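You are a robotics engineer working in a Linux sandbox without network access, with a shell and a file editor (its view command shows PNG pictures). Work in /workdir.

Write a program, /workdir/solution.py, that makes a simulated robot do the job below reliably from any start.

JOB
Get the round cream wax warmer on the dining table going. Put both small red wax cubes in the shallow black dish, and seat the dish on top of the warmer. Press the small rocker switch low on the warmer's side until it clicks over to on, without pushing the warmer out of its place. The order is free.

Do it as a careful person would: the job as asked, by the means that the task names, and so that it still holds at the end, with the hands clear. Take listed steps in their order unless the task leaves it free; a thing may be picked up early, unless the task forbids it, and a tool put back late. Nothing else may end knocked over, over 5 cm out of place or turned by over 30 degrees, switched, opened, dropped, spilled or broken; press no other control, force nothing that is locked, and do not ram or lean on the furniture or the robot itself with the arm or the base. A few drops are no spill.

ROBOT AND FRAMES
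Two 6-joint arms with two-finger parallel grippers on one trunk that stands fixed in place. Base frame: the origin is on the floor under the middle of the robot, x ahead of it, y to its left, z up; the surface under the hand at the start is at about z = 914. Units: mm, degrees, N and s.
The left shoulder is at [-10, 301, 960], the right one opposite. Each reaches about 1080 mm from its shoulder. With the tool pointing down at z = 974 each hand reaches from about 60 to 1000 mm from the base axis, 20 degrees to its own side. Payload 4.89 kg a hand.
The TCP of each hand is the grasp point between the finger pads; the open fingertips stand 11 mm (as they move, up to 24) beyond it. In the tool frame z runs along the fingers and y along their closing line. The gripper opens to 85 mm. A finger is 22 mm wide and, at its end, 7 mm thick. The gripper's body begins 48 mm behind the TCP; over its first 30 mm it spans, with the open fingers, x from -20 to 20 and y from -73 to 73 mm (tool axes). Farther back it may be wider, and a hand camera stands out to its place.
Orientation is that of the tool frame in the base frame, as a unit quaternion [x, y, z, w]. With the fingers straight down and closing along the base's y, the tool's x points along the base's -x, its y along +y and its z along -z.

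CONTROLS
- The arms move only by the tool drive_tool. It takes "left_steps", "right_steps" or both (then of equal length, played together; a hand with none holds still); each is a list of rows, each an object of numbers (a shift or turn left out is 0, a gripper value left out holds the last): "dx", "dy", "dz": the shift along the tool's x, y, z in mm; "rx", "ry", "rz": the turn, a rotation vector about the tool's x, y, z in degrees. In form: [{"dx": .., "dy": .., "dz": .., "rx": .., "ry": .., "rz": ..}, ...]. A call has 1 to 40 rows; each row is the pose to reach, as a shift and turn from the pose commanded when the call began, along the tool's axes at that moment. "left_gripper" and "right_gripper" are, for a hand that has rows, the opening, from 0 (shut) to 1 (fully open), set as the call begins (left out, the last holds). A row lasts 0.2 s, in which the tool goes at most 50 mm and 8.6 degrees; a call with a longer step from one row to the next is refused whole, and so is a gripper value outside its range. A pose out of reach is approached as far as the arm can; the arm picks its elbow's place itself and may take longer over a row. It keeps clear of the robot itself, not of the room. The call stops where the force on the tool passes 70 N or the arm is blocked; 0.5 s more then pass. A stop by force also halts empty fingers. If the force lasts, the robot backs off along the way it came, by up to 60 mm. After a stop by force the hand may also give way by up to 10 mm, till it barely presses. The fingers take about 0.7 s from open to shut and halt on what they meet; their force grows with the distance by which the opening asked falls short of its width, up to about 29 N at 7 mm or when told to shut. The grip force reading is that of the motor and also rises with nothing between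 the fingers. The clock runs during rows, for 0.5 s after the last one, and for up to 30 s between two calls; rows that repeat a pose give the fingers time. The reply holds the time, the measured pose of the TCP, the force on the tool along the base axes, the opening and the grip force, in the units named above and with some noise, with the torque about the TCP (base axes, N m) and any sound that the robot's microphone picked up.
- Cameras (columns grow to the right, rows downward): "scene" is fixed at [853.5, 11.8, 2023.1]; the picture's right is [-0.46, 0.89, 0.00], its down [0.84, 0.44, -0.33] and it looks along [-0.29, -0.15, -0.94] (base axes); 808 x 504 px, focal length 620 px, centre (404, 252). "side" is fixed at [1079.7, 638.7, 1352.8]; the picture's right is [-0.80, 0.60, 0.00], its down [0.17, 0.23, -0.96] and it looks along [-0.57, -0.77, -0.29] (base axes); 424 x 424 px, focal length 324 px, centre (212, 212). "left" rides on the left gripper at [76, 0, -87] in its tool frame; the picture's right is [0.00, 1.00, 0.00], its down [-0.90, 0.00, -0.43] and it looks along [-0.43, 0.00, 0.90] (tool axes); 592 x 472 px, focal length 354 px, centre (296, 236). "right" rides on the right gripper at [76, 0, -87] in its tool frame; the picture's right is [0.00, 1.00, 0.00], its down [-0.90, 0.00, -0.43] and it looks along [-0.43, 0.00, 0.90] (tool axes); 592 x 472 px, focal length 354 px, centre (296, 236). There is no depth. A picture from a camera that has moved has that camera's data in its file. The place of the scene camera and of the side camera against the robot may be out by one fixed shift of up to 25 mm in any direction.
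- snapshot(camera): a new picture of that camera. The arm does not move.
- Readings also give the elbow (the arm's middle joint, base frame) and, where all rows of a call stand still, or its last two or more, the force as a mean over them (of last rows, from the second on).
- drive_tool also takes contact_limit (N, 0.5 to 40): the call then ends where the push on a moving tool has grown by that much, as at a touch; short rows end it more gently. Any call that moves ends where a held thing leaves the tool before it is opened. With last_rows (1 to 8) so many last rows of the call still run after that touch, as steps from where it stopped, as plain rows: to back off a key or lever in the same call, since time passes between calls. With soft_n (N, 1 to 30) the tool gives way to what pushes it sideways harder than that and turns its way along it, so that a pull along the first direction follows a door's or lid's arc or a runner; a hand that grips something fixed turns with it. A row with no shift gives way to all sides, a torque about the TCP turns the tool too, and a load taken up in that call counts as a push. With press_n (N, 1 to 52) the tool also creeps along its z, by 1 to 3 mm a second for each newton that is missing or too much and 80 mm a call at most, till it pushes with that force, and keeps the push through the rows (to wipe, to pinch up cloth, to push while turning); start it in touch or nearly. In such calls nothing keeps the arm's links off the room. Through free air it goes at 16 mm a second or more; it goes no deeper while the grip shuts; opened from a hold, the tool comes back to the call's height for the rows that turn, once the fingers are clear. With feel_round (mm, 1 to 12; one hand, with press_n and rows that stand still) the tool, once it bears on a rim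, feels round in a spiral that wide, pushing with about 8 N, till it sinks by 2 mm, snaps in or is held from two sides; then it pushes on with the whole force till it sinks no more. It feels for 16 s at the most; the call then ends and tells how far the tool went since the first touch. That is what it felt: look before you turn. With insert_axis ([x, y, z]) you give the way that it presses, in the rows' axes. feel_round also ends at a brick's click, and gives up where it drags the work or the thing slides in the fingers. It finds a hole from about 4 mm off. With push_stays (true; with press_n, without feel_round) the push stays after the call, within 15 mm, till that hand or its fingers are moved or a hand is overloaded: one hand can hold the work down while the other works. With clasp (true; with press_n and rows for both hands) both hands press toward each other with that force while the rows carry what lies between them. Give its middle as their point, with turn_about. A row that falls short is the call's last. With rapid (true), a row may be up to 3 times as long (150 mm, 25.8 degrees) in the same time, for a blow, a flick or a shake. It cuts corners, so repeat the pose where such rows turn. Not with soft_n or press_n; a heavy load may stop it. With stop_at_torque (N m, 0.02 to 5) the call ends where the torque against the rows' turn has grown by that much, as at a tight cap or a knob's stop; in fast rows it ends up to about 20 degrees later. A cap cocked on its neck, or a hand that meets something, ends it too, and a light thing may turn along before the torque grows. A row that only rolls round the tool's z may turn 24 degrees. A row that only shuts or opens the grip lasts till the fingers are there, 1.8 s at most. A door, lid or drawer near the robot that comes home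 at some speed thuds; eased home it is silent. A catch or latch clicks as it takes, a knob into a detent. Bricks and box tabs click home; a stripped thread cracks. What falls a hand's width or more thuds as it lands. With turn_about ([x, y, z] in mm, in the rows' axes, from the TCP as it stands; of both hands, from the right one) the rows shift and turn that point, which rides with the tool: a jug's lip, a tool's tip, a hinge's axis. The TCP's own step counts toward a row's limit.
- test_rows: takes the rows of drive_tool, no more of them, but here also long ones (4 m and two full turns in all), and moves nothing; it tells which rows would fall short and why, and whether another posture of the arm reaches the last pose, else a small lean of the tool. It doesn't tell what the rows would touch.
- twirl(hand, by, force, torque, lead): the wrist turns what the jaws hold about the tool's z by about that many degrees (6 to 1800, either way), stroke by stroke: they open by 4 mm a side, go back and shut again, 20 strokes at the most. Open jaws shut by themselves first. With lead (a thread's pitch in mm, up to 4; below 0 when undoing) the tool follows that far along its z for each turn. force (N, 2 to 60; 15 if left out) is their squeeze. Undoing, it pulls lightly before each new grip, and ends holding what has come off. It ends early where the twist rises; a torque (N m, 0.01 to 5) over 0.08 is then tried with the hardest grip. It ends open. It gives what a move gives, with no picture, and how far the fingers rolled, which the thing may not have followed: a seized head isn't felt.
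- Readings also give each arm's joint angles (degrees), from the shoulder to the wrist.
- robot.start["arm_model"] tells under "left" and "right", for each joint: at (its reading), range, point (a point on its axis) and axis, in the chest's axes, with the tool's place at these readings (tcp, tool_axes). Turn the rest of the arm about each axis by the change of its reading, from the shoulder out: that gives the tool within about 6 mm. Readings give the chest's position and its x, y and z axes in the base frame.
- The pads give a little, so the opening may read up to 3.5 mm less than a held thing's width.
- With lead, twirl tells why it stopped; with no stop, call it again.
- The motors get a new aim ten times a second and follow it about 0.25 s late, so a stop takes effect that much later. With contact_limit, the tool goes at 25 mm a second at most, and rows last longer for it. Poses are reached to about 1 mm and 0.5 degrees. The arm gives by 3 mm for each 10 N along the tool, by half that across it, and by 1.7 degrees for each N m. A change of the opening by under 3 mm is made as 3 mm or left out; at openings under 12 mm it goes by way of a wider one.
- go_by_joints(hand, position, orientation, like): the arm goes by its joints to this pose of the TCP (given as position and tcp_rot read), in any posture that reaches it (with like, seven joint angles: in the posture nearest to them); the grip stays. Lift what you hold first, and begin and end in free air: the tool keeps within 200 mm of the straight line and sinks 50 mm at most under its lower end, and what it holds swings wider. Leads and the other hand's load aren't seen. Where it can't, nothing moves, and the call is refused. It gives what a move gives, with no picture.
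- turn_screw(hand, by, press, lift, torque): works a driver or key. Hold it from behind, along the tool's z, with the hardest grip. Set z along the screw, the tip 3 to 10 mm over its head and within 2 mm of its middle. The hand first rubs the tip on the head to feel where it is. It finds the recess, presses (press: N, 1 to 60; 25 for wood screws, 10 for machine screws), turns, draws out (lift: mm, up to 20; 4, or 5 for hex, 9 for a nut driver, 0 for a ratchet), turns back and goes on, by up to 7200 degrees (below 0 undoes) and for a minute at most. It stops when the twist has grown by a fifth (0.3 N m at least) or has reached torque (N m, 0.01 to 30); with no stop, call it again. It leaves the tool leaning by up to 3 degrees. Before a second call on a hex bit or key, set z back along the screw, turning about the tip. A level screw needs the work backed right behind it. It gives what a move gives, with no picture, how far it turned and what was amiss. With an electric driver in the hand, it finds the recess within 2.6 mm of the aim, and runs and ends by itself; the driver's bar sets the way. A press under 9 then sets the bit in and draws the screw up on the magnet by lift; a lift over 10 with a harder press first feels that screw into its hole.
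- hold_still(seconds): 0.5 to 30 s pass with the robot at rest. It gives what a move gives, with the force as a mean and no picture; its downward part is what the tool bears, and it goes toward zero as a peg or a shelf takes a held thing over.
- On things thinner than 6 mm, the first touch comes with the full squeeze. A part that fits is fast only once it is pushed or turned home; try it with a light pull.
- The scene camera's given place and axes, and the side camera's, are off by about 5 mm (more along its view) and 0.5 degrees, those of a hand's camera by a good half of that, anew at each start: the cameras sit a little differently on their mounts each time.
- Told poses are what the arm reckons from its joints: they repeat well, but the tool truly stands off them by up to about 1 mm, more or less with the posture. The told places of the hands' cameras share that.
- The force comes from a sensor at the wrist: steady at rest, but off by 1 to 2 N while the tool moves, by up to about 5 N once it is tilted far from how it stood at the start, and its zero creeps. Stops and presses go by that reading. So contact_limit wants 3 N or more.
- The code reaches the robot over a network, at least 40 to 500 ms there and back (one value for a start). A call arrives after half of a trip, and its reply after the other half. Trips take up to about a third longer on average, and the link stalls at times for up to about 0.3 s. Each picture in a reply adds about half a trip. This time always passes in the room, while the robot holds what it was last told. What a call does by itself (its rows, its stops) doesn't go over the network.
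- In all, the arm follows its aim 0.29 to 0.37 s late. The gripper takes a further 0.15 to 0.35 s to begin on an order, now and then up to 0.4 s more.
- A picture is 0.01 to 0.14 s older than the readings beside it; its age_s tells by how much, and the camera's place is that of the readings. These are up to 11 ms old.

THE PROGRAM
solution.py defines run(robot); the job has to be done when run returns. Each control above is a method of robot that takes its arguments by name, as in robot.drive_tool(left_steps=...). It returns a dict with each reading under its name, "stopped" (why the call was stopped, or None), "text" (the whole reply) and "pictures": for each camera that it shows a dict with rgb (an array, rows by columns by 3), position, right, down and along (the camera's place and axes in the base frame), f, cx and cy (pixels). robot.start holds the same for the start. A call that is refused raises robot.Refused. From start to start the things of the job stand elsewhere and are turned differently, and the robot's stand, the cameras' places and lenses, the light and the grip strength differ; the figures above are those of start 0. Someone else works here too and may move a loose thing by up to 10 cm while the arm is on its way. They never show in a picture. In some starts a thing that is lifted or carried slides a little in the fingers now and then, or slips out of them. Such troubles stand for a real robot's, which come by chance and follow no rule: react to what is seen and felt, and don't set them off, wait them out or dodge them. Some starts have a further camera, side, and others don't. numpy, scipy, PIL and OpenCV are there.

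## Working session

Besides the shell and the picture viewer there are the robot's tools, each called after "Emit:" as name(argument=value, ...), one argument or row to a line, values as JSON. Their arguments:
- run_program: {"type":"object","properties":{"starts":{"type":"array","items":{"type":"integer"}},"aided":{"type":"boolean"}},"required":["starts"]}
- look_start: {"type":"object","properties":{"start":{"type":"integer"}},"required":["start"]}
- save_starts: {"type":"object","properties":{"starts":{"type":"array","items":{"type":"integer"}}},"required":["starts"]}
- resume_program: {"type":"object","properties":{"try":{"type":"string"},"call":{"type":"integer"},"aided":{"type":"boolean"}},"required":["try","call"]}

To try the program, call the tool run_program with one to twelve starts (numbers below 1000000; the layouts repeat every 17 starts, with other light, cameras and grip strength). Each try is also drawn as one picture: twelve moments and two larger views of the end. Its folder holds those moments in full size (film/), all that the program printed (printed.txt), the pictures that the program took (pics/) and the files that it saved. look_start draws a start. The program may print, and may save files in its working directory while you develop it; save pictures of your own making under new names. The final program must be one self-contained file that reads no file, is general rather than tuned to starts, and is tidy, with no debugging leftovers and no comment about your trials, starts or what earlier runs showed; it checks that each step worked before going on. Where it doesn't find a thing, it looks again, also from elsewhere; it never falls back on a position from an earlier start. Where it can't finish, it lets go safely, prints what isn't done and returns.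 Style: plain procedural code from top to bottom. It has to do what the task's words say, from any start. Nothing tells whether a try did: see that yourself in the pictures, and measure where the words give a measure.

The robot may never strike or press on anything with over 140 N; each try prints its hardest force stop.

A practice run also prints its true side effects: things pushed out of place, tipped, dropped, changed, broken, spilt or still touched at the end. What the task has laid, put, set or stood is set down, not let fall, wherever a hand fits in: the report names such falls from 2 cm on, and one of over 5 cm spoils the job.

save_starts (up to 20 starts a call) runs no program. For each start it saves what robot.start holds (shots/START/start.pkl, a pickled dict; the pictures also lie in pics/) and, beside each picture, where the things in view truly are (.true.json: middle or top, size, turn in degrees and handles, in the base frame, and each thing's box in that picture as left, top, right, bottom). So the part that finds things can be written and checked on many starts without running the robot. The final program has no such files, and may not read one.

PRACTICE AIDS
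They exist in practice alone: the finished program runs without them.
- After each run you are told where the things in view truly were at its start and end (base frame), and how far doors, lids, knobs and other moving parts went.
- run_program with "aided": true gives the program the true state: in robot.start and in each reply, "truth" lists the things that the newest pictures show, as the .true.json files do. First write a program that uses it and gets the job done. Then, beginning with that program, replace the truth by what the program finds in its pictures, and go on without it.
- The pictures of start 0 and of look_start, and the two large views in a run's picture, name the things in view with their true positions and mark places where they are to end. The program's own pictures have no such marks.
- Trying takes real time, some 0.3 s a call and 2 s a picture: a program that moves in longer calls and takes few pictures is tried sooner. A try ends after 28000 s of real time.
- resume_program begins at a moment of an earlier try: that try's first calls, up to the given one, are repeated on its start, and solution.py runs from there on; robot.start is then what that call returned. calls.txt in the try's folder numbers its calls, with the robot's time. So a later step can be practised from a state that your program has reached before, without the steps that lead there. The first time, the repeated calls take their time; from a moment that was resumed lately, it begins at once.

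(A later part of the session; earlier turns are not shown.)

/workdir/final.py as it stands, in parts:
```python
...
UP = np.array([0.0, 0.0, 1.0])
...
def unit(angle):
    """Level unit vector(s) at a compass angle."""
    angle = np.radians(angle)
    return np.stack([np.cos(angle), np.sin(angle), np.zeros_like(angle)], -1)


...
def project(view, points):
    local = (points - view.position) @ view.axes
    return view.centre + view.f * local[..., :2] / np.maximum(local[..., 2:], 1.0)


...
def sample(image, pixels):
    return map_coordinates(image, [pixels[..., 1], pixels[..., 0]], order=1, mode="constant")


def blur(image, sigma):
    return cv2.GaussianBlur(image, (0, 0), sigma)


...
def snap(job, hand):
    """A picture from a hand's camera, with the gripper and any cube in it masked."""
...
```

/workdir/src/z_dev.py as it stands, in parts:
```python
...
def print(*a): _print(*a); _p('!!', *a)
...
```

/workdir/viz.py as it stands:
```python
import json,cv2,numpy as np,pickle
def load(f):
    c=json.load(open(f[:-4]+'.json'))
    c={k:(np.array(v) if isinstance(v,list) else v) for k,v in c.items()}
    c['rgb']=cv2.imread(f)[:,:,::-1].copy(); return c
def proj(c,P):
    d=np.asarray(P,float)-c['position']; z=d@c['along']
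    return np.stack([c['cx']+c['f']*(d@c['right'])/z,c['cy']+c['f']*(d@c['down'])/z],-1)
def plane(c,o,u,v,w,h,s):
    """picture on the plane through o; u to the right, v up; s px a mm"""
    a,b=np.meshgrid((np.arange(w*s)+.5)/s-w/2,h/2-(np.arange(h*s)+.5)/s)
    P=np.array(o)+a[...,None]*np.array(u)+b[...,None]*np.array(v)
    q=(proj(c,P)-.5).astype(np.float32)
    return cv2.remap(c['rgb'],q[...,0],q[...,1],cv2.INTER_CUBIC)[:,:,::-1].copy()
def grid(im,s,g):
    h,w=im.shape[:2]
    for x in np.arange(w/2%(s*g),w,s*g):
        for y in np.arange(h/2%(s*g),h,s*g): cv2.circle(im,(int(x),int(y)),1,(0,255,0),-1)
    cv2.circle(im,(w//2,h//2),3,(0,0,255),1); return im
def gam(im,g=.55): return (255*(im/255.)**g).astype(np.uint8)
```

View /tmp/m.jpg

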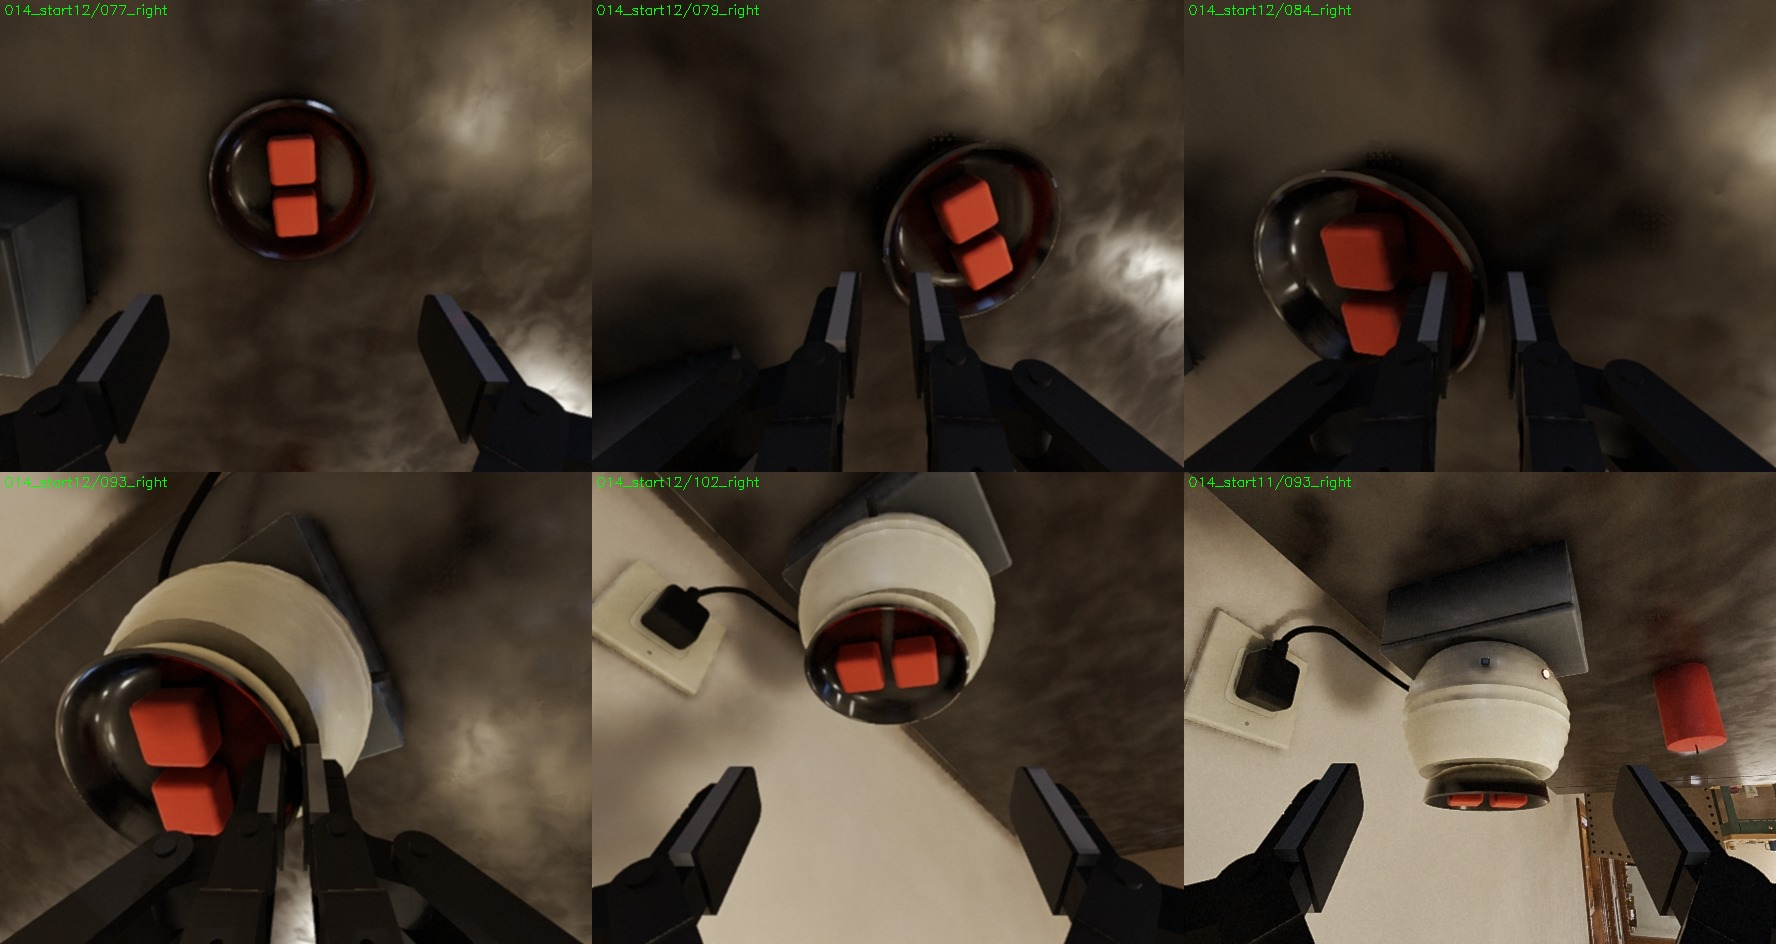

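```bash
cd /workdir && cat > recs.py <<'EOF'
import pickle,glob,numpy as np,os
from types import SimpleNamespace
from viz import load
import final as F
def records(pattern):
    for d in sorted(glob.glob(f'runs/{pattern}')):
        if not os.path.exists(d+'/recs.pkl'): continue
        files=sorted([x for x in glob.glob(f'{d}/pics/*.png') if '/000_' not in x],key=lambda x:int(x.split('/')[-1].split('_')[0]))
        for r in pickle.load(open(d+'/recs.pkl','rb')):
            if r['n']<=len(files) and r['truth']:
                r['file']=files[r['n']-1]; r['run']=d[5:]; yield r
def view_of(r):
    pic=load(r['file'])
    job=SimpleNamespace(robot=SimpleNamespace(snapshot=lambda camera:{'pictures':{camera:pic}}),mounts={r['hand']:r['mount']},load=r['load'] and SimpleNamespace(**r['load']),
        now={r['hand']+'_position':r['pose'][0],r['hand']+'_tcp_rot':F.Rotation.from_matrix(r['pose'][1]).as_quat(),r['hand']+'_opening':r['opening']})
    return F.snap(job,r['hand'])
def things(r,name): return [t for t in r['truth'] if t['name']==name]
def place(t): return np.array([*t['centre'][:2],t['foot_top_z'][0]],float)
EOF
cat > t5.py <<'EOF'
from recs import *
from final import *
import collections
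np.set_printoptions(precision=2,suppress=True,linewidth=220)
prof=collections.defaultdict(list)
radii=np.arange(36,52.1,.5)
for r in records('014*'):
    d=things(r,'wax dish')
    if not d or not any(s in r['stack'] for s in('locate_dish','follow_dish','dish_is_still')): continue
    if d[0]['foot_top_z'][1]-d[0]['foot_top_z'][0]>20.5: continue
    v=view_of(r); p=place(d[0])
    kind=('low' if 'dish_is_still' in r['stack'] else 'follow' if 'follow_dish' in r['stack'] else 'look')+('W' if p[2]>950 else '')+('+cube' if r['load'] else '')
    g=np.log(blur(v.grey,.6)+12)
    a=np.arange(0,360,3); P=p+20*UP+radii[:,None,None]*unit(a)[None]
    px=project(v,P); I=sample(g,px); vis=sample(v.free,px).min(0)>.99
    if vis.sum()<20: continue
    I=I[:,vis]; G=np.gradient(I,axis=0)/.5; L=-np.gradient(G,axis=0)/.5
    prof[kind].append([ (G**2/(G**2+.04**2)).mean(1), (G/np.sqrt(G**2+.04**2)).mean(1),(L/(np.abs(L)+.03)).mean(1)])
print(radii)
for k,v in prof.items():
    v=np.array(v); print(k,len(v)); 
    for row in v.mean(0): print('  ',' '.join(f'{x:5.2f}' for x in row))
EOF
python t5.py
```

```text
[36.  36.5 37.  37.5 38.  38.5 39.  39.5 40.  40.5 41.  41.5 42.  42.5 43.  43.5 44.  44.5 45.  45.5 46.  46.5 47.  47.5 48.  48.5 49.  49.5 50.  50.5 51.  51.5 52. ]
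look 38
    0.75  0.75  0.75  0.75  0.75  0.75  0.74  0.73  0.74  0.76  0.81  0.86  0.90  0.90  0.88  0.86  0.84  0.82  0.83  0.84  0.82  0.72  0.65  0.63  0.65  0.67  0.67  0.66  0.63  0.59  0.54  0.47  0.43
   -0.51 -0.51 -0.47 -0.40 -0.31 -0.22 -0.10  0.03  0.18  0.37  0.57  0.76  0.88  0.87  0.75  0.53  0.37  0.22  0.13 -0.02 -0.10  0.01  0.26  0.56  0.71  0.75  0.77  0.76  0.74  0.71  0.67  0.61  0.56
   -0.01 -0.02 -0.07 -0.13 -0.20 -0.28 -0.33 -0.36 -0.38 -0.42 -0.46 -0.40 -0.17  0.11  0.35  0.39  0.23  0.14  0.23  0.23  0.13 -0.12 -0.29 -0.26 -0.13  0.00  0.08  0.14  0.19  0.21  0.21  0.17  0.12
follow+cube 22
    0.88  0.87  0.86  0.84  0.79  0.73  0.66  0.63  0.65  0.73  0.83  0.90  0.95  0.94  0.90  0.87  0.86  0.83  0.82  0.85  0.83  0.75  0.70  0.70  0.72  0.73  0.73  0.70  0.64  0.58  0.51  0.43  0.40
   -0.76 -0.78 -0.79 -0.71 -0.56 -0.38 -0.15  0.06  0.28  0.54  0.74  0.90  0.97  0.95  0.84  0.65  0.43  0.18  0.10 -0.02 -0.01  0.15  0.45  0.67  0.77  0.81  0.81  0.80  0.76  0.71  0.64  0.57  0.50
    0.02 -0.02 -0.18 -0.39 -0.51 -0.50 -0.41 -0.39 -0.45 -0.53 -0.54 -0.41 -0.13  0.15  0.29  0.34  0.27  0.20  0.18  0.17  0.01 -0.14 -0.23 -0.20 -0.07  0.05  0.17  0.23  0.26  0.25  0.23  0.17  0.12
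low+cube 20
    0.68  0.65  0.68  0.70  0.71  0.72  0.72  0.69  0.67  0.67  0.64  0.68  0.75  0.80  0.84  0.88  0.91  0.90  0.85  0.84  0.77  0.71  0.63  0.59  0.59  0.59  0.57  0.54  0.50  0.44  0.38  0.35  0.36
   -0.13 -0.20 -0.26 -0.36 -0.41 -0.41 -0.38 -0.31 -0.20 -0.11 -0.02  0.15  0.39  0.57  0.69  0.76  0.81  0.68  0.38  0.05 -0.05  0.13  0.40  0.54  0.63  0.64  0.63  0.60  0.56  0.51  0.43  0.37  0.32
    0.08  0.11  0.15  0.13  0.05 -0.04 -0.14 -0.19 -0.20 -0.20 -0.26 -0.40 -0.42 -0.36 -0.26 -0.26 -0.04  0.27  0.48  0.37  0.08 -0.11 -0.15 -0.07 -0.03  0.03  0.08  0.15  0.17  0.17  0.18  0.10  0.04
follow 12
    0.67  0.67  0.67  0.66  0.67  0.67  0.64  0.65  0.65  0.66  0.65  0.68  0.73  0.80  0.84  0.85  0.84  0.80  0.81  0.86  0.84  0.77  0.68  0.60  0.57  0.56  0.57  0.56  0.53  0.49  0.47  0.46  0.45
    0.17  0.18  0.17  0.14  0.13  0.10  0.12  0.12  0.14  0.14  0.16  0.26  0.45  0.58  0.74  0.71  0.61  0.40  0.07 -0.20 -0.34 -0.30 -0.07  0.11  0.30  0.31  0.33  0.38  0.46  0.48  0.50  0.48  0.44
    0.02  0.03  0.02  0.04  0.04  0.03  0.00  0.01  0.00 -0.04 -0.14 -0.27 -0.36 -0.41 -0.18  0.06  0.26  0.36  0.41  0.28  0.11 -0.15 -0.32 -0.27 -0.13  0.00 -0.02 -0.04 -0.03  0.03  0.08  0.08  0.06
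low 12
    0.65  0.63  0.63  0.60  0.61  0.61  0.60  0.60  0.60  0.59  0.61  0.65  0.73  0.80  0.86  0.84  0.86  0.84  0.79  0.79  0.74  0.70  0.60  0.53  0.51  0.49  0.49  0.47  0.45  0.45  0.43  0.38  0.39
    0.01  0.03  0.04  0.03  0.04  0.08  0.10  0.11  0.14  0.19  0.24  0.34  0.46  0.62  0.69  0.56  0.45  0.34  0.15 -0.09 -0.24 -0.20  0.05  0.32  0.41  0.45  0.42  0.34  0.21  0.13  0.12  0.16  0.19
   -0.04 -0.03 -0.00 -0.01 -0.06 -0.05 -0.05 -0.09 -0.12 -0.12 -0.19 -0.31 -0.43 -0.39 -0.13  0.10  0.19  0.13  0.29  0.35  0.12 -0.11 -0.28 -0.20 -0.06  0.02  0.11  0.17  0.18  0.10 -0.01 -0.04 -0.03
lookW 22
    0.57  0.55  0.54  0.53  0.54  0.54  0.54  0.55  0.58  0.61  0.66  0.72  0.80  0.86  0.89  0.90  0.88  0.87  0.86  0.81  0.74  0.62  0.51  0.44  0.39  0.37  0.35  0.34  0.33  0.32  0.32  0.32  0.32
    0.03  0.03  0.04  0.05  0.05  0.06  0.07  0.08  0.10  0.17  0.27  0.44  0.65  0.77  0.83  0.81  0.73  0.64  0.62  0.60  0.48  0.34  0.22  0.17  0.14  0.14  0.14  0.12  0.08  0.05  0.03  0.04  0.06
    0.02  0.02  0.01 -0.00 -0.01 -0.01 -0.02 -0.03 -0.08 -0.17 -0.31 -0.44 -0.47 -0.35 -0.07  0.15  0.23  0.20  0.16  0.16  0.25  0.28  0.27  0.17  0.10  0.07  0.07  0.07  0.06  0.04  0.01 -0.00  0.00
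followW 11
    0.60  0.59  0.59  0.59  0.58  0.60  0.61  0.62  0.63  0.63  0.65  0.70  0.77  0.84  0.89  0.91  0.92  0.91  0.90  0.88  0.81  0.71  0.61  0.51  0.45  0.41  0.38  0.37  0.37  0.36  0.32  0.29  0.29
    0.06  0.07  0.08  0.09  0.12  0.10  0.09  0.06  0.05  0.07  0.15  0.31  0.50  0.71  0.78  0.78  0.74  0.54  0.33  0.25  0.25  0.27  0.28  0.24  0.18  0.09  0.02 -0.02  0.01  0.07  0.11  0.15  0.16
   -0.01 -0.02 -0.02 -0.01  0.01  0.04  0.06  0.06 -0.01 -0.09 -0.21 -0.39 -0.49 -0.42 -0.25  0.07  0.25  0.27  0.19  0.05 -0.10 -0.08  0.06  0.21  0.23  0.18  0.12  0.06  0.02 -0.00  0.01  0.02  0.02
lowW 11
    0.61  0.60  0.62  0.64  0.65  0.63  0.64  0.65  0.66  0.65  0.64  0.67  0.68  0.75  0.80  0.85  0.89  0.86  0.80  0.75  0.71  0.64  0.55  0.51  0.47  0.44  0.43  0.41  0.41  0.41  0.40  0.39  0.40
    0.09  0.09  0.06  0.09  0.12  0.13  0.15  0.20  0.23  0.23  0.32  0.38  0.43  0.49  0.61  0.64  0.66  0.57  0.31  0.13  0.08  0.16  0.27  0.30  0.30  0.25  0.22  0.19  0.16  0.12  0.07  0.05  0.07
    0.01  0.00  0.00 -0.06 -0.04 -0.03 -0.09 -0.13 -0.08 -0.12 -0.18 -0.26 -0.29 -0.39 -0.30 -0.13  0.04  0.26  0.40  0.21 -0.05 -0.17 -0.17  0.02  0.16  0.22  0.16  0.14  0.15  0.13  0.08  0.05  0.04
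```

```bash
cd /workdir && ls && wc -l src/*.py && cat build.sh && cat src/a_head.py src/b_vision.py
```

```text
build.sh
cal.pkl
cal.py
final.py
kin.py
lib0.py
mont.py
pics
pics.py
recs.py
runs
shots
solution.py
src
src_bak0
start0
summ.py
t1.py
t2.py
t3.py
t4.py
t5.py
viz.py
  103 src/a_head.py
  356 src/b_vision.py
  211 src/c_motion.py
  514 src/d_job.py
   56 src/z_dev.py
 1240 total
#!/bin/bash
cd /workdir
cat src/a_head.py src/b_vision.py src/c_motion.py src/d_job.py > final.py
if [ "$1" = dev ]; then cat final.py src/z_dev.py > solution.py; else cp final.py solution.py; fi
python -m pyflakes final.py 2>/dev/null; python -c "import ast;ast.parse(open('solution.py').read())"; wc -l solution.py
"""Put both wax cubes in the dish, seat the dish on the warmer and switch the warmer on.

Lengths are in mm, angles in degrees, places in the base frame. The place of a cube, of the dish
or of the warmer is the middle of its underside. A pose is a pair: TCP position, rotation matrix.
A stance is a pose as six numbers: TCP position, then yaw, lean and sway (see tool_axes).
"""
import itertools
from types import SimpleNamespace

import cv2
import numpy as np
from scipy.ndimage import map_coordinates
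from scipy.optimize import least_squares
from scipy.spatial.transform import Rotation

HANDS = ("left", "right")
UP = np.array([0.0, 0.0, 1.0])
TOOL_DOWN = np.diag([-1.0, 1.0, -1.0])
TABLE = 914.0
FULLY_OPEN = 85.2

CUBE_WIDTH = 24.0
CUBE_HEIGHT = 18.0
DISH_RADIUS = 45.0
DISH_HEIGHT = 20.0
DISH_FLOOR = 4.0
DISH_FLARE = 15.0  # slope of the dish's wall from the upright
WARMER_HEIGHT = 90.0
WARMER_PROFILE = ((44, 0), (53, 10), (58, 20), (61, 30), (65.5, 48), (62, 65), (57, 78), (50, 90))  # radius, height
PIVOT_RADIUS = 59.5  # the switch is a short lever that turns about a level axis in the warmer's wall
PIVOT_HEIGHT = 29.5
LEVER_SIZE = (13.5, 4.6, 3.6)
LEVER_OFF, LEVER_ON = -20.0, 20.0

CUBE_OPENING, CUBE_RELEASE = 46.0, 33.0
DISH_OPENING = 18.0
LEVER_OPENING = 16.0
HOVER = 45.0  # how far over a grip the hand takes its close look
CARRY = 32.0  # how far over a surface a thing is carried
TOUCH = 3.5  # N
SEAT_TOLERANCE = 6.0


class Setback(Exception):
    """A step did not work; it can be tried again after a fresh look."""


# ---------------------------------------------------------------- geometry

def unit(angle):
    """Level unit vector(s) at a compass angle."""
    angle = np.radians(angle)
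    return np.stack([np.cos(angle), np.sin(angle), np.zeros_like(angle)], -1)


def bearing(vector):
    return np.degrees(np.arctan2(vector[..., 1], vector[..., 0]))


def wrap(angle, period=360.0):
    return (angle + period / 2) % period - period / 2


def apart(a, b):
    """Level distance between places."""
    return np.linalg.norm(a[..., :2] - b[..., :2], axis=-1)


def at_height(place, z):
    return np.array([place[0], place[1], z])


def turned(rotation_vector):
    return Rotation.from_rotvec(rotation_vector, degrees=True).as_matrix()


def corners(xs, ys, zs):
    return np.array(list(itertools.product(xs, ys, zs)), float)


def fingertip(opening):
    """How far the fingertips stand beyond the TCP; they swing forward as they shut."""
    return np.sqrt(57.5 ** 2 - (37 - (FULLY_OPEN - opening) / 2) ** 2) - 33


def tool_axes(angles):
    """The tool pointing down and turned by yaw, its camera behind it. Lean swings the fingers
    forward, sway swings them to the left."""
    yaw, lean, sway = np.moveaxis(np.asarray(angles, float), -1, 0)
    return turned(yaw[..., None] * UP) @ turned(np.stack([sway, -lean, 0 * lean], -1)) @ TOOL_DOWN


def stance_at(place, angles, tool_point=(0, 0, 0)):
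    """The stance(s) with these angles that bring a point of the tool to a place."""
    return np.concatenate([place - tool_axes(angles) @ tool_point, angles], -1)


def backed(stance, distance):
    return stance_at(stance[..., :3], stance[..., 3:], (0, 0, distance))


def shifted(stance, shift):
    return stance + np.append(shift, (0, 0, 0))

# ---------------------------------------------------------------- pictures

def make_view(picture, mount=np.zeros(6)):
    """A picture with its camera; mount is the camera's shift and turn along its own axes."""
    axes = np.column_stack([picture["right"], picture["down"], picture["along"]])
    rgb = np.asarray(picture["rgb"], np.float32)
    return SimpleNamespace(rgb=rgb, grey=rgb.mean(2), free=np.ones(rgb.shape[:2], np.float32),
                           position=np.asarray(picture["position"], float) + axes @ mount[:3],
                           axes=axes @ turned(mount[3:]), f=picture["f"],
                           centre=np.array([picture["cx"], picture["cy"]]) - 0.5)


def project(view, points):
    local = (points - view.position) @ view.axes
    return view.centre + view.f * local[..., :2] / np.maximum(local[..., 2:], 1.0)


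def sight_line(view, pixel):
    """Direction through a pixel, scaled to unit depth."""
    return view.axes @ np.append((np.asarray(pixel) - view.centre) / view.f, 1.0)


def sample(image, pixels):
    return map_coordinates(image, [pixels[..., 1], pixels[..., 0]], order=1, mode="constant")


def blur(image, sigma):
    return cv2.GaussianBlur(image, (0, 0), sigma)


def top_view(view, image, middle, half, cell):
    """The image as it falls on the level plane through middle: columns along x, rows along y."""
    steps = np.arange(-half, half + cell / 2, cell)
    x, y = np.meshgrid(steps, steps)
    places = middle + np.stack([x, y, np.zeros_like(x)], -1)
    pixels = project(view, places).astype(np.float32)
    return cv2.remap(image, pixels[..., 0], pixels[..., 1], cv2.INTER_LINEAR), places


def find_edges(image, pixels, normals, reach, signed=True):
    """Along each normal, the offset and strength of the steepest rise in brightness."""
    offsets = np.arange(-reach, reach + 0.01, 0.2)
    line = pixels[:, None] + offsets[:, None] * normals[:, None]
    rise = sample(image, line + 0.7 * normals[:, None]) - sample(image, line - 0.7 * normals[:, None])
    rise = np.where(np.reshape(signed, (-1, 1)), rise, np.abs(rise))
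    best = rise.argmax(1)
    return offsets[best], rise.max(1) * (best > 0) * (best < len(offsets) - 1)


def outline(view, points, count):
    """Points spread evenly along the outline of a convex body in a picture: in space, as pixels,
    and the outline's inward normals there."""
    hull = cv2.convexHull(project(view, points).astype(np.float32), returnPoints=False)[:, 0]
    loop = points[np.append(hull, hull[0])]
    sides = np.diff(project(view, loop), axis=0)
    lengths = np.linalg.norm(sides, axis=1) + 1e-9
    walk = np.append(0, np.cumsum(lengths))
    stops = (np.arange(count) + 0.5) / count * walk[-1]
    spread = np.column_stack([np.interp(stops, walk, axis) for axis in loop.T])
    pixels, k = project(view, spread), np.searchsorted(walk, stops) - 1
    normals = sides[k, ::-1] * [-1, 1] / lengths[k, None]
    return spread, pixels, normals * np.sign(((pixels.mean(0) - pixels) * normals).sum(1, keepdims=True))


def outline_contrast(view, image, points, margin, shifts=np.zeros(3)):
    """How much higher the image is margin mm inside a convex body's outline than outside it;
    with several shifts of the body, one value for each."""
    _, pixels, inward = outline(view, points, 48)
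    middle = points.mean(0)
    pixels = pixels + (project(view, middle + shifts) - project(view, middle))[..., None, :]
    step = inward * margin * view.f / np.linalg.norm(middle - view.position)
    visible = sample(view.free, pixels + step) * sample(view.free, pixels - step) > 0.99
    contrast = (sample(image, pixels + step) - sample(image, pixels - step)) * visible
    return contrast.sum(-1) / np.maximum(visible.sum(-1), 36)


def climb(score, start, steps, rounds):
    """Pattern search for the highest score; the steps halve in each round."""
    best, top = np.array(start, float), score(np.array(start, float))
    for level in range(rounds):
        for _ in range(12):
            trials = [best + sign * step / 2 ** level for step in np.diag(steps) if step.any() for sign in (1, -1)]
            scores = [score(trial) for trial in trials]
            if max(scores) <= top:
                break
            best, top = trials[int(np.argmax(scores))], max(scores)
    return best, top


def ring_kernel(radius, band, cell):
    """Weights on a soft ring, and the compass angle (radians) of each."""
    pad = int((radius + 3 * band) / cell)
    x, y = np.meshgrid(*2 * [np.arange(-pad, pad + 1) * cell])
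    ring = np.exp(-0.5 * ((np.hypot(x, y) - radius) / band) ** 2)
    return ring / ring.sum(), np.arctan2(y, x), pad


def correlate(image, kernel):
    return cv2.matchTemplate(image.astype(np.float32), kernel.astype(np.float32), cv2.TM_CCORR)


def peaks(scores, places, floor, spacing, most):
    """The places of the highest scores, kept spacing apart."""
    scores, found = scores.copy(), []
    while scores.max() > floor and len(found) < most:
        found.append(places.reshape(-1, 3)[scores.argmax()])
        scores[apart(places, found[-1]) < spacing] = floor
    return found


def hide(view, points):
    """Mark the pixels that a convex body covers."""
    hull = cv2.convexHull(np.round(project(view, points)).astype(np.int32))
    cv2.fillConvexPoly(view.free, hull, 0.0)
    cv2.polylines(view.free, [hull], True, 0.0, 4)


def gripper_parts(opening):
    """The convex parts of the gripper that its own camera sees (tool frame)."""
    gap, tip = opening / 2, fingertip(opening)
    parts = [corners((-17, 17), (-40, 40), (-58, -47))]
    for side in (1, -1):
        parts += [corners((-12, 12), (side * (gap - 0.5), side * (gap + 8)), (tip - 38, tip + 0.5)),
                  corners((-8, 8), (side * gap, side * (gap + 13)), (tip - 45, tip - 8)),
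                  np.vstack([corners((-19, 19), (side * (gap + 5), side * (gap + 21)), (tip - 40,)),
                             corners((-19, 19), (side * 5, side * 66), (-58,))])]
    return parts


def pad_edges():
    """Points on the open finger pads' edges (tool frame), the edges' directions, the directions
    across them, and whether the picture is known to get brighter that way."""
    gap, rows = FULLY_OPEN / 2, []
    for s in (1, -1):
        inner, outer = s * (gap + 1.57), s * (gap + 6.72)
        for start, end, across, signed, count in (
                ((11, outer, -22.5), (11, outer, 1), (0, -s, 0), True, 10),
                ((11, inner, -22.5), (11, inner, 6), (0, s, 0), True, 12),
                ((11, inner + s, -25.5), (11, outer - s, -25.5), (0, 0, 1), True, 6),
                ((11, inner + s, 8.85), (11, outer - s, 8.85), (0, 0, -1), False, 5),
                ((-10.85, s * gap, -22.5), (-10.85, s * gap, 6), (1, 0, 0), False, 10)):
            along = np.subtract(end, start) / np.linalg.norm(np.subtract(end, start))
            rows += [(point, along, across, signed) for point in np.linspace(start, end, count)]
    return [np.array(column) for column in zip(*rows)]


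def fit_mount(picture, pose):
    """How a hand camera really sits, from where it sees its open fingers; None if they don't fit."""
    points, along, across, signed = pad_edges()
    points, along, across = pose[0] + points @ pose[1].T, along @ pose[1].T, across @ pose[1].T
    view = make_view(picture)
    local = (points - view.position) @ view.axes

    def seen(mount):
        moved = (local - mount[..., None, :3]) @ (turned(mount[3:]) if mount.ndim == 1 else np.eye(3))
        return view.centre + view.f * moved[..., :2] / moved[..., 2:]

    pixels = project(view, points)
    normals = (project(view, points + along) - pixels)[:, ::-1] * [-1, 1]
    normals /= np.linalg.norm(normals, axis=1, keepdims=True)
    normals *= np.sign(((project(view, points + across) - pixels) * normals).sum(1, keepdims=True))

    slope_y, slope_x = np.gradient(np.log(blur(view.grey, 1.5) + 15))
    shifts = corners(np.arange(-9, 9.1, 0.6), np.arange(-9, 9.1, 0.6), np.arange(-18, 18.1, 1.0))
    u, v = np.moveaxis(np.clip(np.round(seen(shifts)), 0, np.array(view.grey.shape[::-1]) - 1).astype(int), -1, 0)
    rise = slope_x[v, u] * normals[:, 0] + slope_y[v, u] * normals[:, 1]
    mount = np.append(shifts[np.where(signed, rise, np.abs(rise)).clip(-0.06, 0.06).mean(1).argmax()], [0, 0, 0])

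    for reach in (3.4, 2.4):
        offsets, strength = find_edges(blur(view.grey, 1.0), seen(mount), normals, reach, signed)
        edges, found = seen(mount) + offsets[:, None] * normals, strength > 2

        def misfit(m):
            return np.concatenate([((seen(m) - edges) * normals).sum(1)[found] / 0.4, m[:3] / 4, m[3:] / 0.3])

        mount = least_squares(misfit, mount, loss="soft_l1", f_scale=2).x
    return mount if (np.abs(misfit(mount)[:-6]) < 2.5).sum() > 0.6 * len(points) else None


# ---------------------------------------------------------------- finding the cubes

def redness(view):
    red, green, blue = np.moveaxis(blur(view.rgb, 0.7), -1, 0)
    excess = red - np.maximum(green, blue)
    return excess * np.clip((excess / (red + 10) - 0.27) / 0.08, 0, 1) * view.free


def red_blobs(view):
    """Red things on the table, each as its rough place and its width."""
    count, _, stats, middles = cv2.connectedComponentsWithStats((redness(view) > 50).astype(np.uint8))
    blobs = []
    for area, middle in zip(stats[1:count, cv2.CC_STAT_AREA], middles[1:count]):
        line = sight_line(view, middle)
        if line[2] < -0.2 and area > 12:
            spread = np.sqrt(area / np.linalg.norm(line)) / view.f
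            depth = (TABLE - view.position[2]) / (line[2] - 0.55 * spread)  # its middle is half a width up
            place = at_height(view.position + depth * line, TABLE)
            if 300 < place[0] < 1400 and abs(place[1]) < 750:
                blobs.append((place, spread * depth))
    return blobs


def cube_corners(place, yaw):
    """The corners of a cube with bevelled edges."""
    half = np.array([CUBE_WIDTH, CUBE_WIDTH, CUBE_HEIGHT]) / 2
    box = np.vstack([corners(*[(-h, h) for h in half - 0.3 - 1.5 * (1 - axis)]) for axis in np.eye(3)])
    return place + half[2] * UP + box @ turned(yaw * UP).T


def fit_cube(view, red, guess):
    """Fit a cube's outline to the red picture, starting from a guess at its place."""
    shifts = corners(np.arange(-10, 11, 2), np.arange(-10, 11, 2), (0,))
    yaws = np.arange(0, 90, 10)
    scores = np.array([outline_contrast(view, red, cube_corners(guess, yaw), 2.0, shifts) for yaw in yaws])
    k, j = np.unravel_index(scores.argmax(), scores.shape)
    x, _ = climb(lambda x: outline_contrast(view, red, cube_corners(guess + x[:3], x[3]), 1.0),
                 np.append(shifts[j], yaws[k]), (1, 1, 0, 4), 3)
    place = guess + x[:3]
    return SimpleNamespace(place=place, yaw=x[3], score=outline_contrast(view, red, cube_corners(place, x[3]), 2.5))


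def find_cubes(view, near, radius):
    """The cubes in a close picture that lie within radius of near and at its height, nearest first."""
    red = redness(view)
    flat, places = top_view(view, red, near + 14 * UP, radius + 20, 1.0)
    filled = blur(flat, 4.0) * (apart(places, near) < radius)
    fits = []
    for guess in peaks(filled, places, max(40, 0.4 * filled.max()), 14, 10):
        level = np.percentile(flat[apart(places, guess) < 30], 92)
        fits.append(fit_cube(view, np.minimum(red / max(level, 70), 0.7) / 0.7, guess - 14 * UP))
    cubes = []
    for cube in sorted(fits, key=lambda cube: -cube.score):
        if cube.score > 0.5 and all(apart(cube.place, other.place) > 17 for other in cubes):
            cubes.append(cube)
    return sorted(cubes, key=lambda cube: apart(cube.place, near))


# ---------------------------------------------------------------- finding the dish

def rim_scores(view, near, half, cell, band):
    """For places round near: how well edges and thin bright lines follow a dish's rim there."""
    ring, angle, pad = ring_kernel(DISH_RADIUS, band, cell)
    plane = near + DISH_HEIGHT * UP, half + pad * cell, cell
    flat, places = top_view(view, np.log(view.grey + 12), *plane)
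    visible = cv2.erode(top_view(view, view.free * (blur(redness(view), 2.0) < 60), *plane)[0], np.ones((5, 5)))
    dy, dx = np.gradient(blur(flat, 0.9))
    (dyy, dxy), dxx = np.gradient(dy), np.gradient(dx, axis=1)
    edge = (dx + 1j * dy) ** 2 / (dx ** 2 + dy ** 2 + 0.03 ** 2)
    bend = -(dxx - dyy + 2j * dxy) * (dxx + dyy < 0)
    field = (0.5 * edge + bend / (np.abs(bend) + 0.015)) * visible
    total = correlate(field.real, ring * np.cos(2 * angle)) + correlate(field.imag, ring * np.sin(2 * angle))
    return total / np.maximum(correlate(visible, ring), 0.4), places[pad:-pad, pad:-pad] - DISH_HEIGHT * UP


def spot_dishes(view):
    """Rough places on the table, seen from afar, that look like the dish; the likeliest first."""
    scores, places = rim_scores(view, np.array([720.0, 0.0, TABLE]), 640, 2.0, 2.5)
    scores[(places[..., 0] < 330) | (places[..., 0] > 1150)] = 0

    def merit(place):
        wall, ground = (np.log(12 + sample(view.grey, project(view, place + 15 * UP + r * unit(np.arange(0, 360, 10)))))
                        for r in (38, 60))
        return scores.flat[apart(places, place).argmin()] + np.clip(np.median(ground - wall), -0.3, 0.3)

    return sorted((place for place in peaks(scores, places, 0.3, 60, 8) if merit(place) > 0.5), key=merit)[::-1][:3]


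def find_dish(view, near, radius, heights=(0,)):
    """The dish's place in a close picture, within radius of near and at one of the heights above it."""
    best, top = None, 0.6
    for height in heights:
        scores, places = rim_scores(view, near + height * UP, radius, 0.7, 1.0)
        if scores.max() > top:
            best, top = places.reshape(-1, 3)[scores.argmax()], scores.max()
    return best


# ---------------------------------------------------------------- finding the warmer and its switch

def fit_warmer(views, guess, reaches=(9, 5, 3, 2), slack=(60, 60, 60)):
    """Fit the warmer's outline, bright on dark, to pictures. Gives its place and the share that fits."""
    body = np.vstack([radius * unit(np.arange(0, 360, 3)) + height * UP for radius, height in WARMER_PROFILE])
    place, images = guess, [blur(view.grey, 1.0) for view in views]
    for reach in reaches:
        edges = []
        for view, image in zip(views, images):
            points, pixels, inward = outline(view, place + body, 90)
            span = max(2.0, reach * view.f / np.linalg.norm(place - view.position))
            offsets, strength = find_edges(image, pixels, inward, span)
            good = (strength > 10) & (sample(view.free, pixels - span * inward) * sample(view.free, pixels) > 0.99)
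            edges.append((view, points[good] - place, (pixels + offsets[:, None] * inward)[good], inward[good]))

        def misfit(x):
            return np.concatenate([((project(view, x + points) - found) * inward).sum(1)
                                   for view, points, found, inward in edges] + [(x - guess) / slack])

        place = least_squares(misfit, place, loss="cauchy", f_scale=max(1.0, span / 3)).x
    return place, (np.abs(misfit(place)[:-3]) < 1.3).sum() / (90 * len(views))


def find_warmer(view, near, half):
    """The warmer's place in a picture from above, or None: the pale disc that best fits its outline."""
    ring, angle, pad = ring_kernel(68, 5, 3.0)
    pale = np.minimum(view.rgb[..., 0], view.rgb[..., 1]) * view.free
    best, top = None, 0.4
    for height in (0, -35, 35):
        flat, places = top_view(view, pale / np.percentile(pale, 99), near + (50 + height) * UP, half + 3 * pad, 3.0)
        dy, dx = np.gradient(blur(flat, 1.0))
        weight = -1 / np.sqrt(dx ** 2 + dy ** 2 + 0.03 ** 2)
        scores = correlate(dx * weight, ring * np.cos(angle)) + correlate(dy * weight, ring * np.sin(angle))
        scores *= blur(flat, 7.0)[pad:-pad, pad:-pad] > 0.6
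        for guess in peaks(scores, places[pad:-pad, pad:-pad] - 50 * UP, 0.15, 60, 4):
            place, share = fit_warmer([view], guess)
            red, _, blue = (sample(channel, project(view, place + 70 * UP)[None])[0] for channel in view.rgb.T.swapaxes(1, 2))
            if share > top and red > blue and place[0] > 350 and TABLE - 50 < place[2] < TABLE + 180:
                best, top = place, share
    return best


def lever_corners(pivot, azimuth, angle):
    length, width, thickness = LEVER_SIZE
    box = corners((1, length), (-width / 2, width / 2), (-thickness / 2, thickness / 2))
    return pivot + box @ (turned(azimuth * UP) @ turned([0, -angle, 0])).T


def darkness(view):
    """1 on small black things against a pale ground, 0 on that ground."""
    grey = blur(view.grey, 0.7)
    ground = cv2.morphologyEx(grey, cv2.MORPH_CLOSE, np.ones((27, 27)))
    return np.clip((1 - (grey + 5) / (ground + 5)) / 0.6, 0, 1)


def find_switch(views, warmer):
    """The switch's pivot, compass angle and slope in side views of the warmer, and how well they match."""
    darks = [darkness(view) for view in views]

    def pivot_at(x):
        return warmer + (PIVOT_RADIUS + x[3]) * unit(x[0]) + (PIVOT_HEIGHT + x[1]) * UP

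    def score(x, margin):
        lever = lever_corners(pivot_at(x), x[0], x[2])
        return np.mean([outline_contrast(*seen, lever, margin) for seen in zip(views, darks)]) - 0.004 * x[3] ** 2

    facing = bearing(views[-1].position - warmer)
    trials = corners(facing + np.arange(-64, 65, 2.0), (-2.5, 0, 2.5), (LEVER_OFF, LEVER_ON))
    trials = np.column_stack([trials, np.zeros(len(trials))])
    trials = trials[np.argsort([-score(x, 1.7) for x in trials])]
    fits = []
    while len(trials) and len(fits) < 3:
        fits.append(climb(lambda x: score(x, 1.0), trials[0], (1, 1, 0, 1), 3))
        trials = trials[(np.abs(trials[:, 0] - trials[0, 0]) > 10) | (trials[:, 2] != trials[0, 2])]
    x, _ = max(fits, key=lambda fit: fit[1])
    x, top = climb(lambda x: score(x, 1.0), x, (0.5, 0.5, 6, 0.5), 2)
    return SimpleNamespace(pivot=pivot_at(x), azimuth=x[0], angle=x[2], score=top)
```

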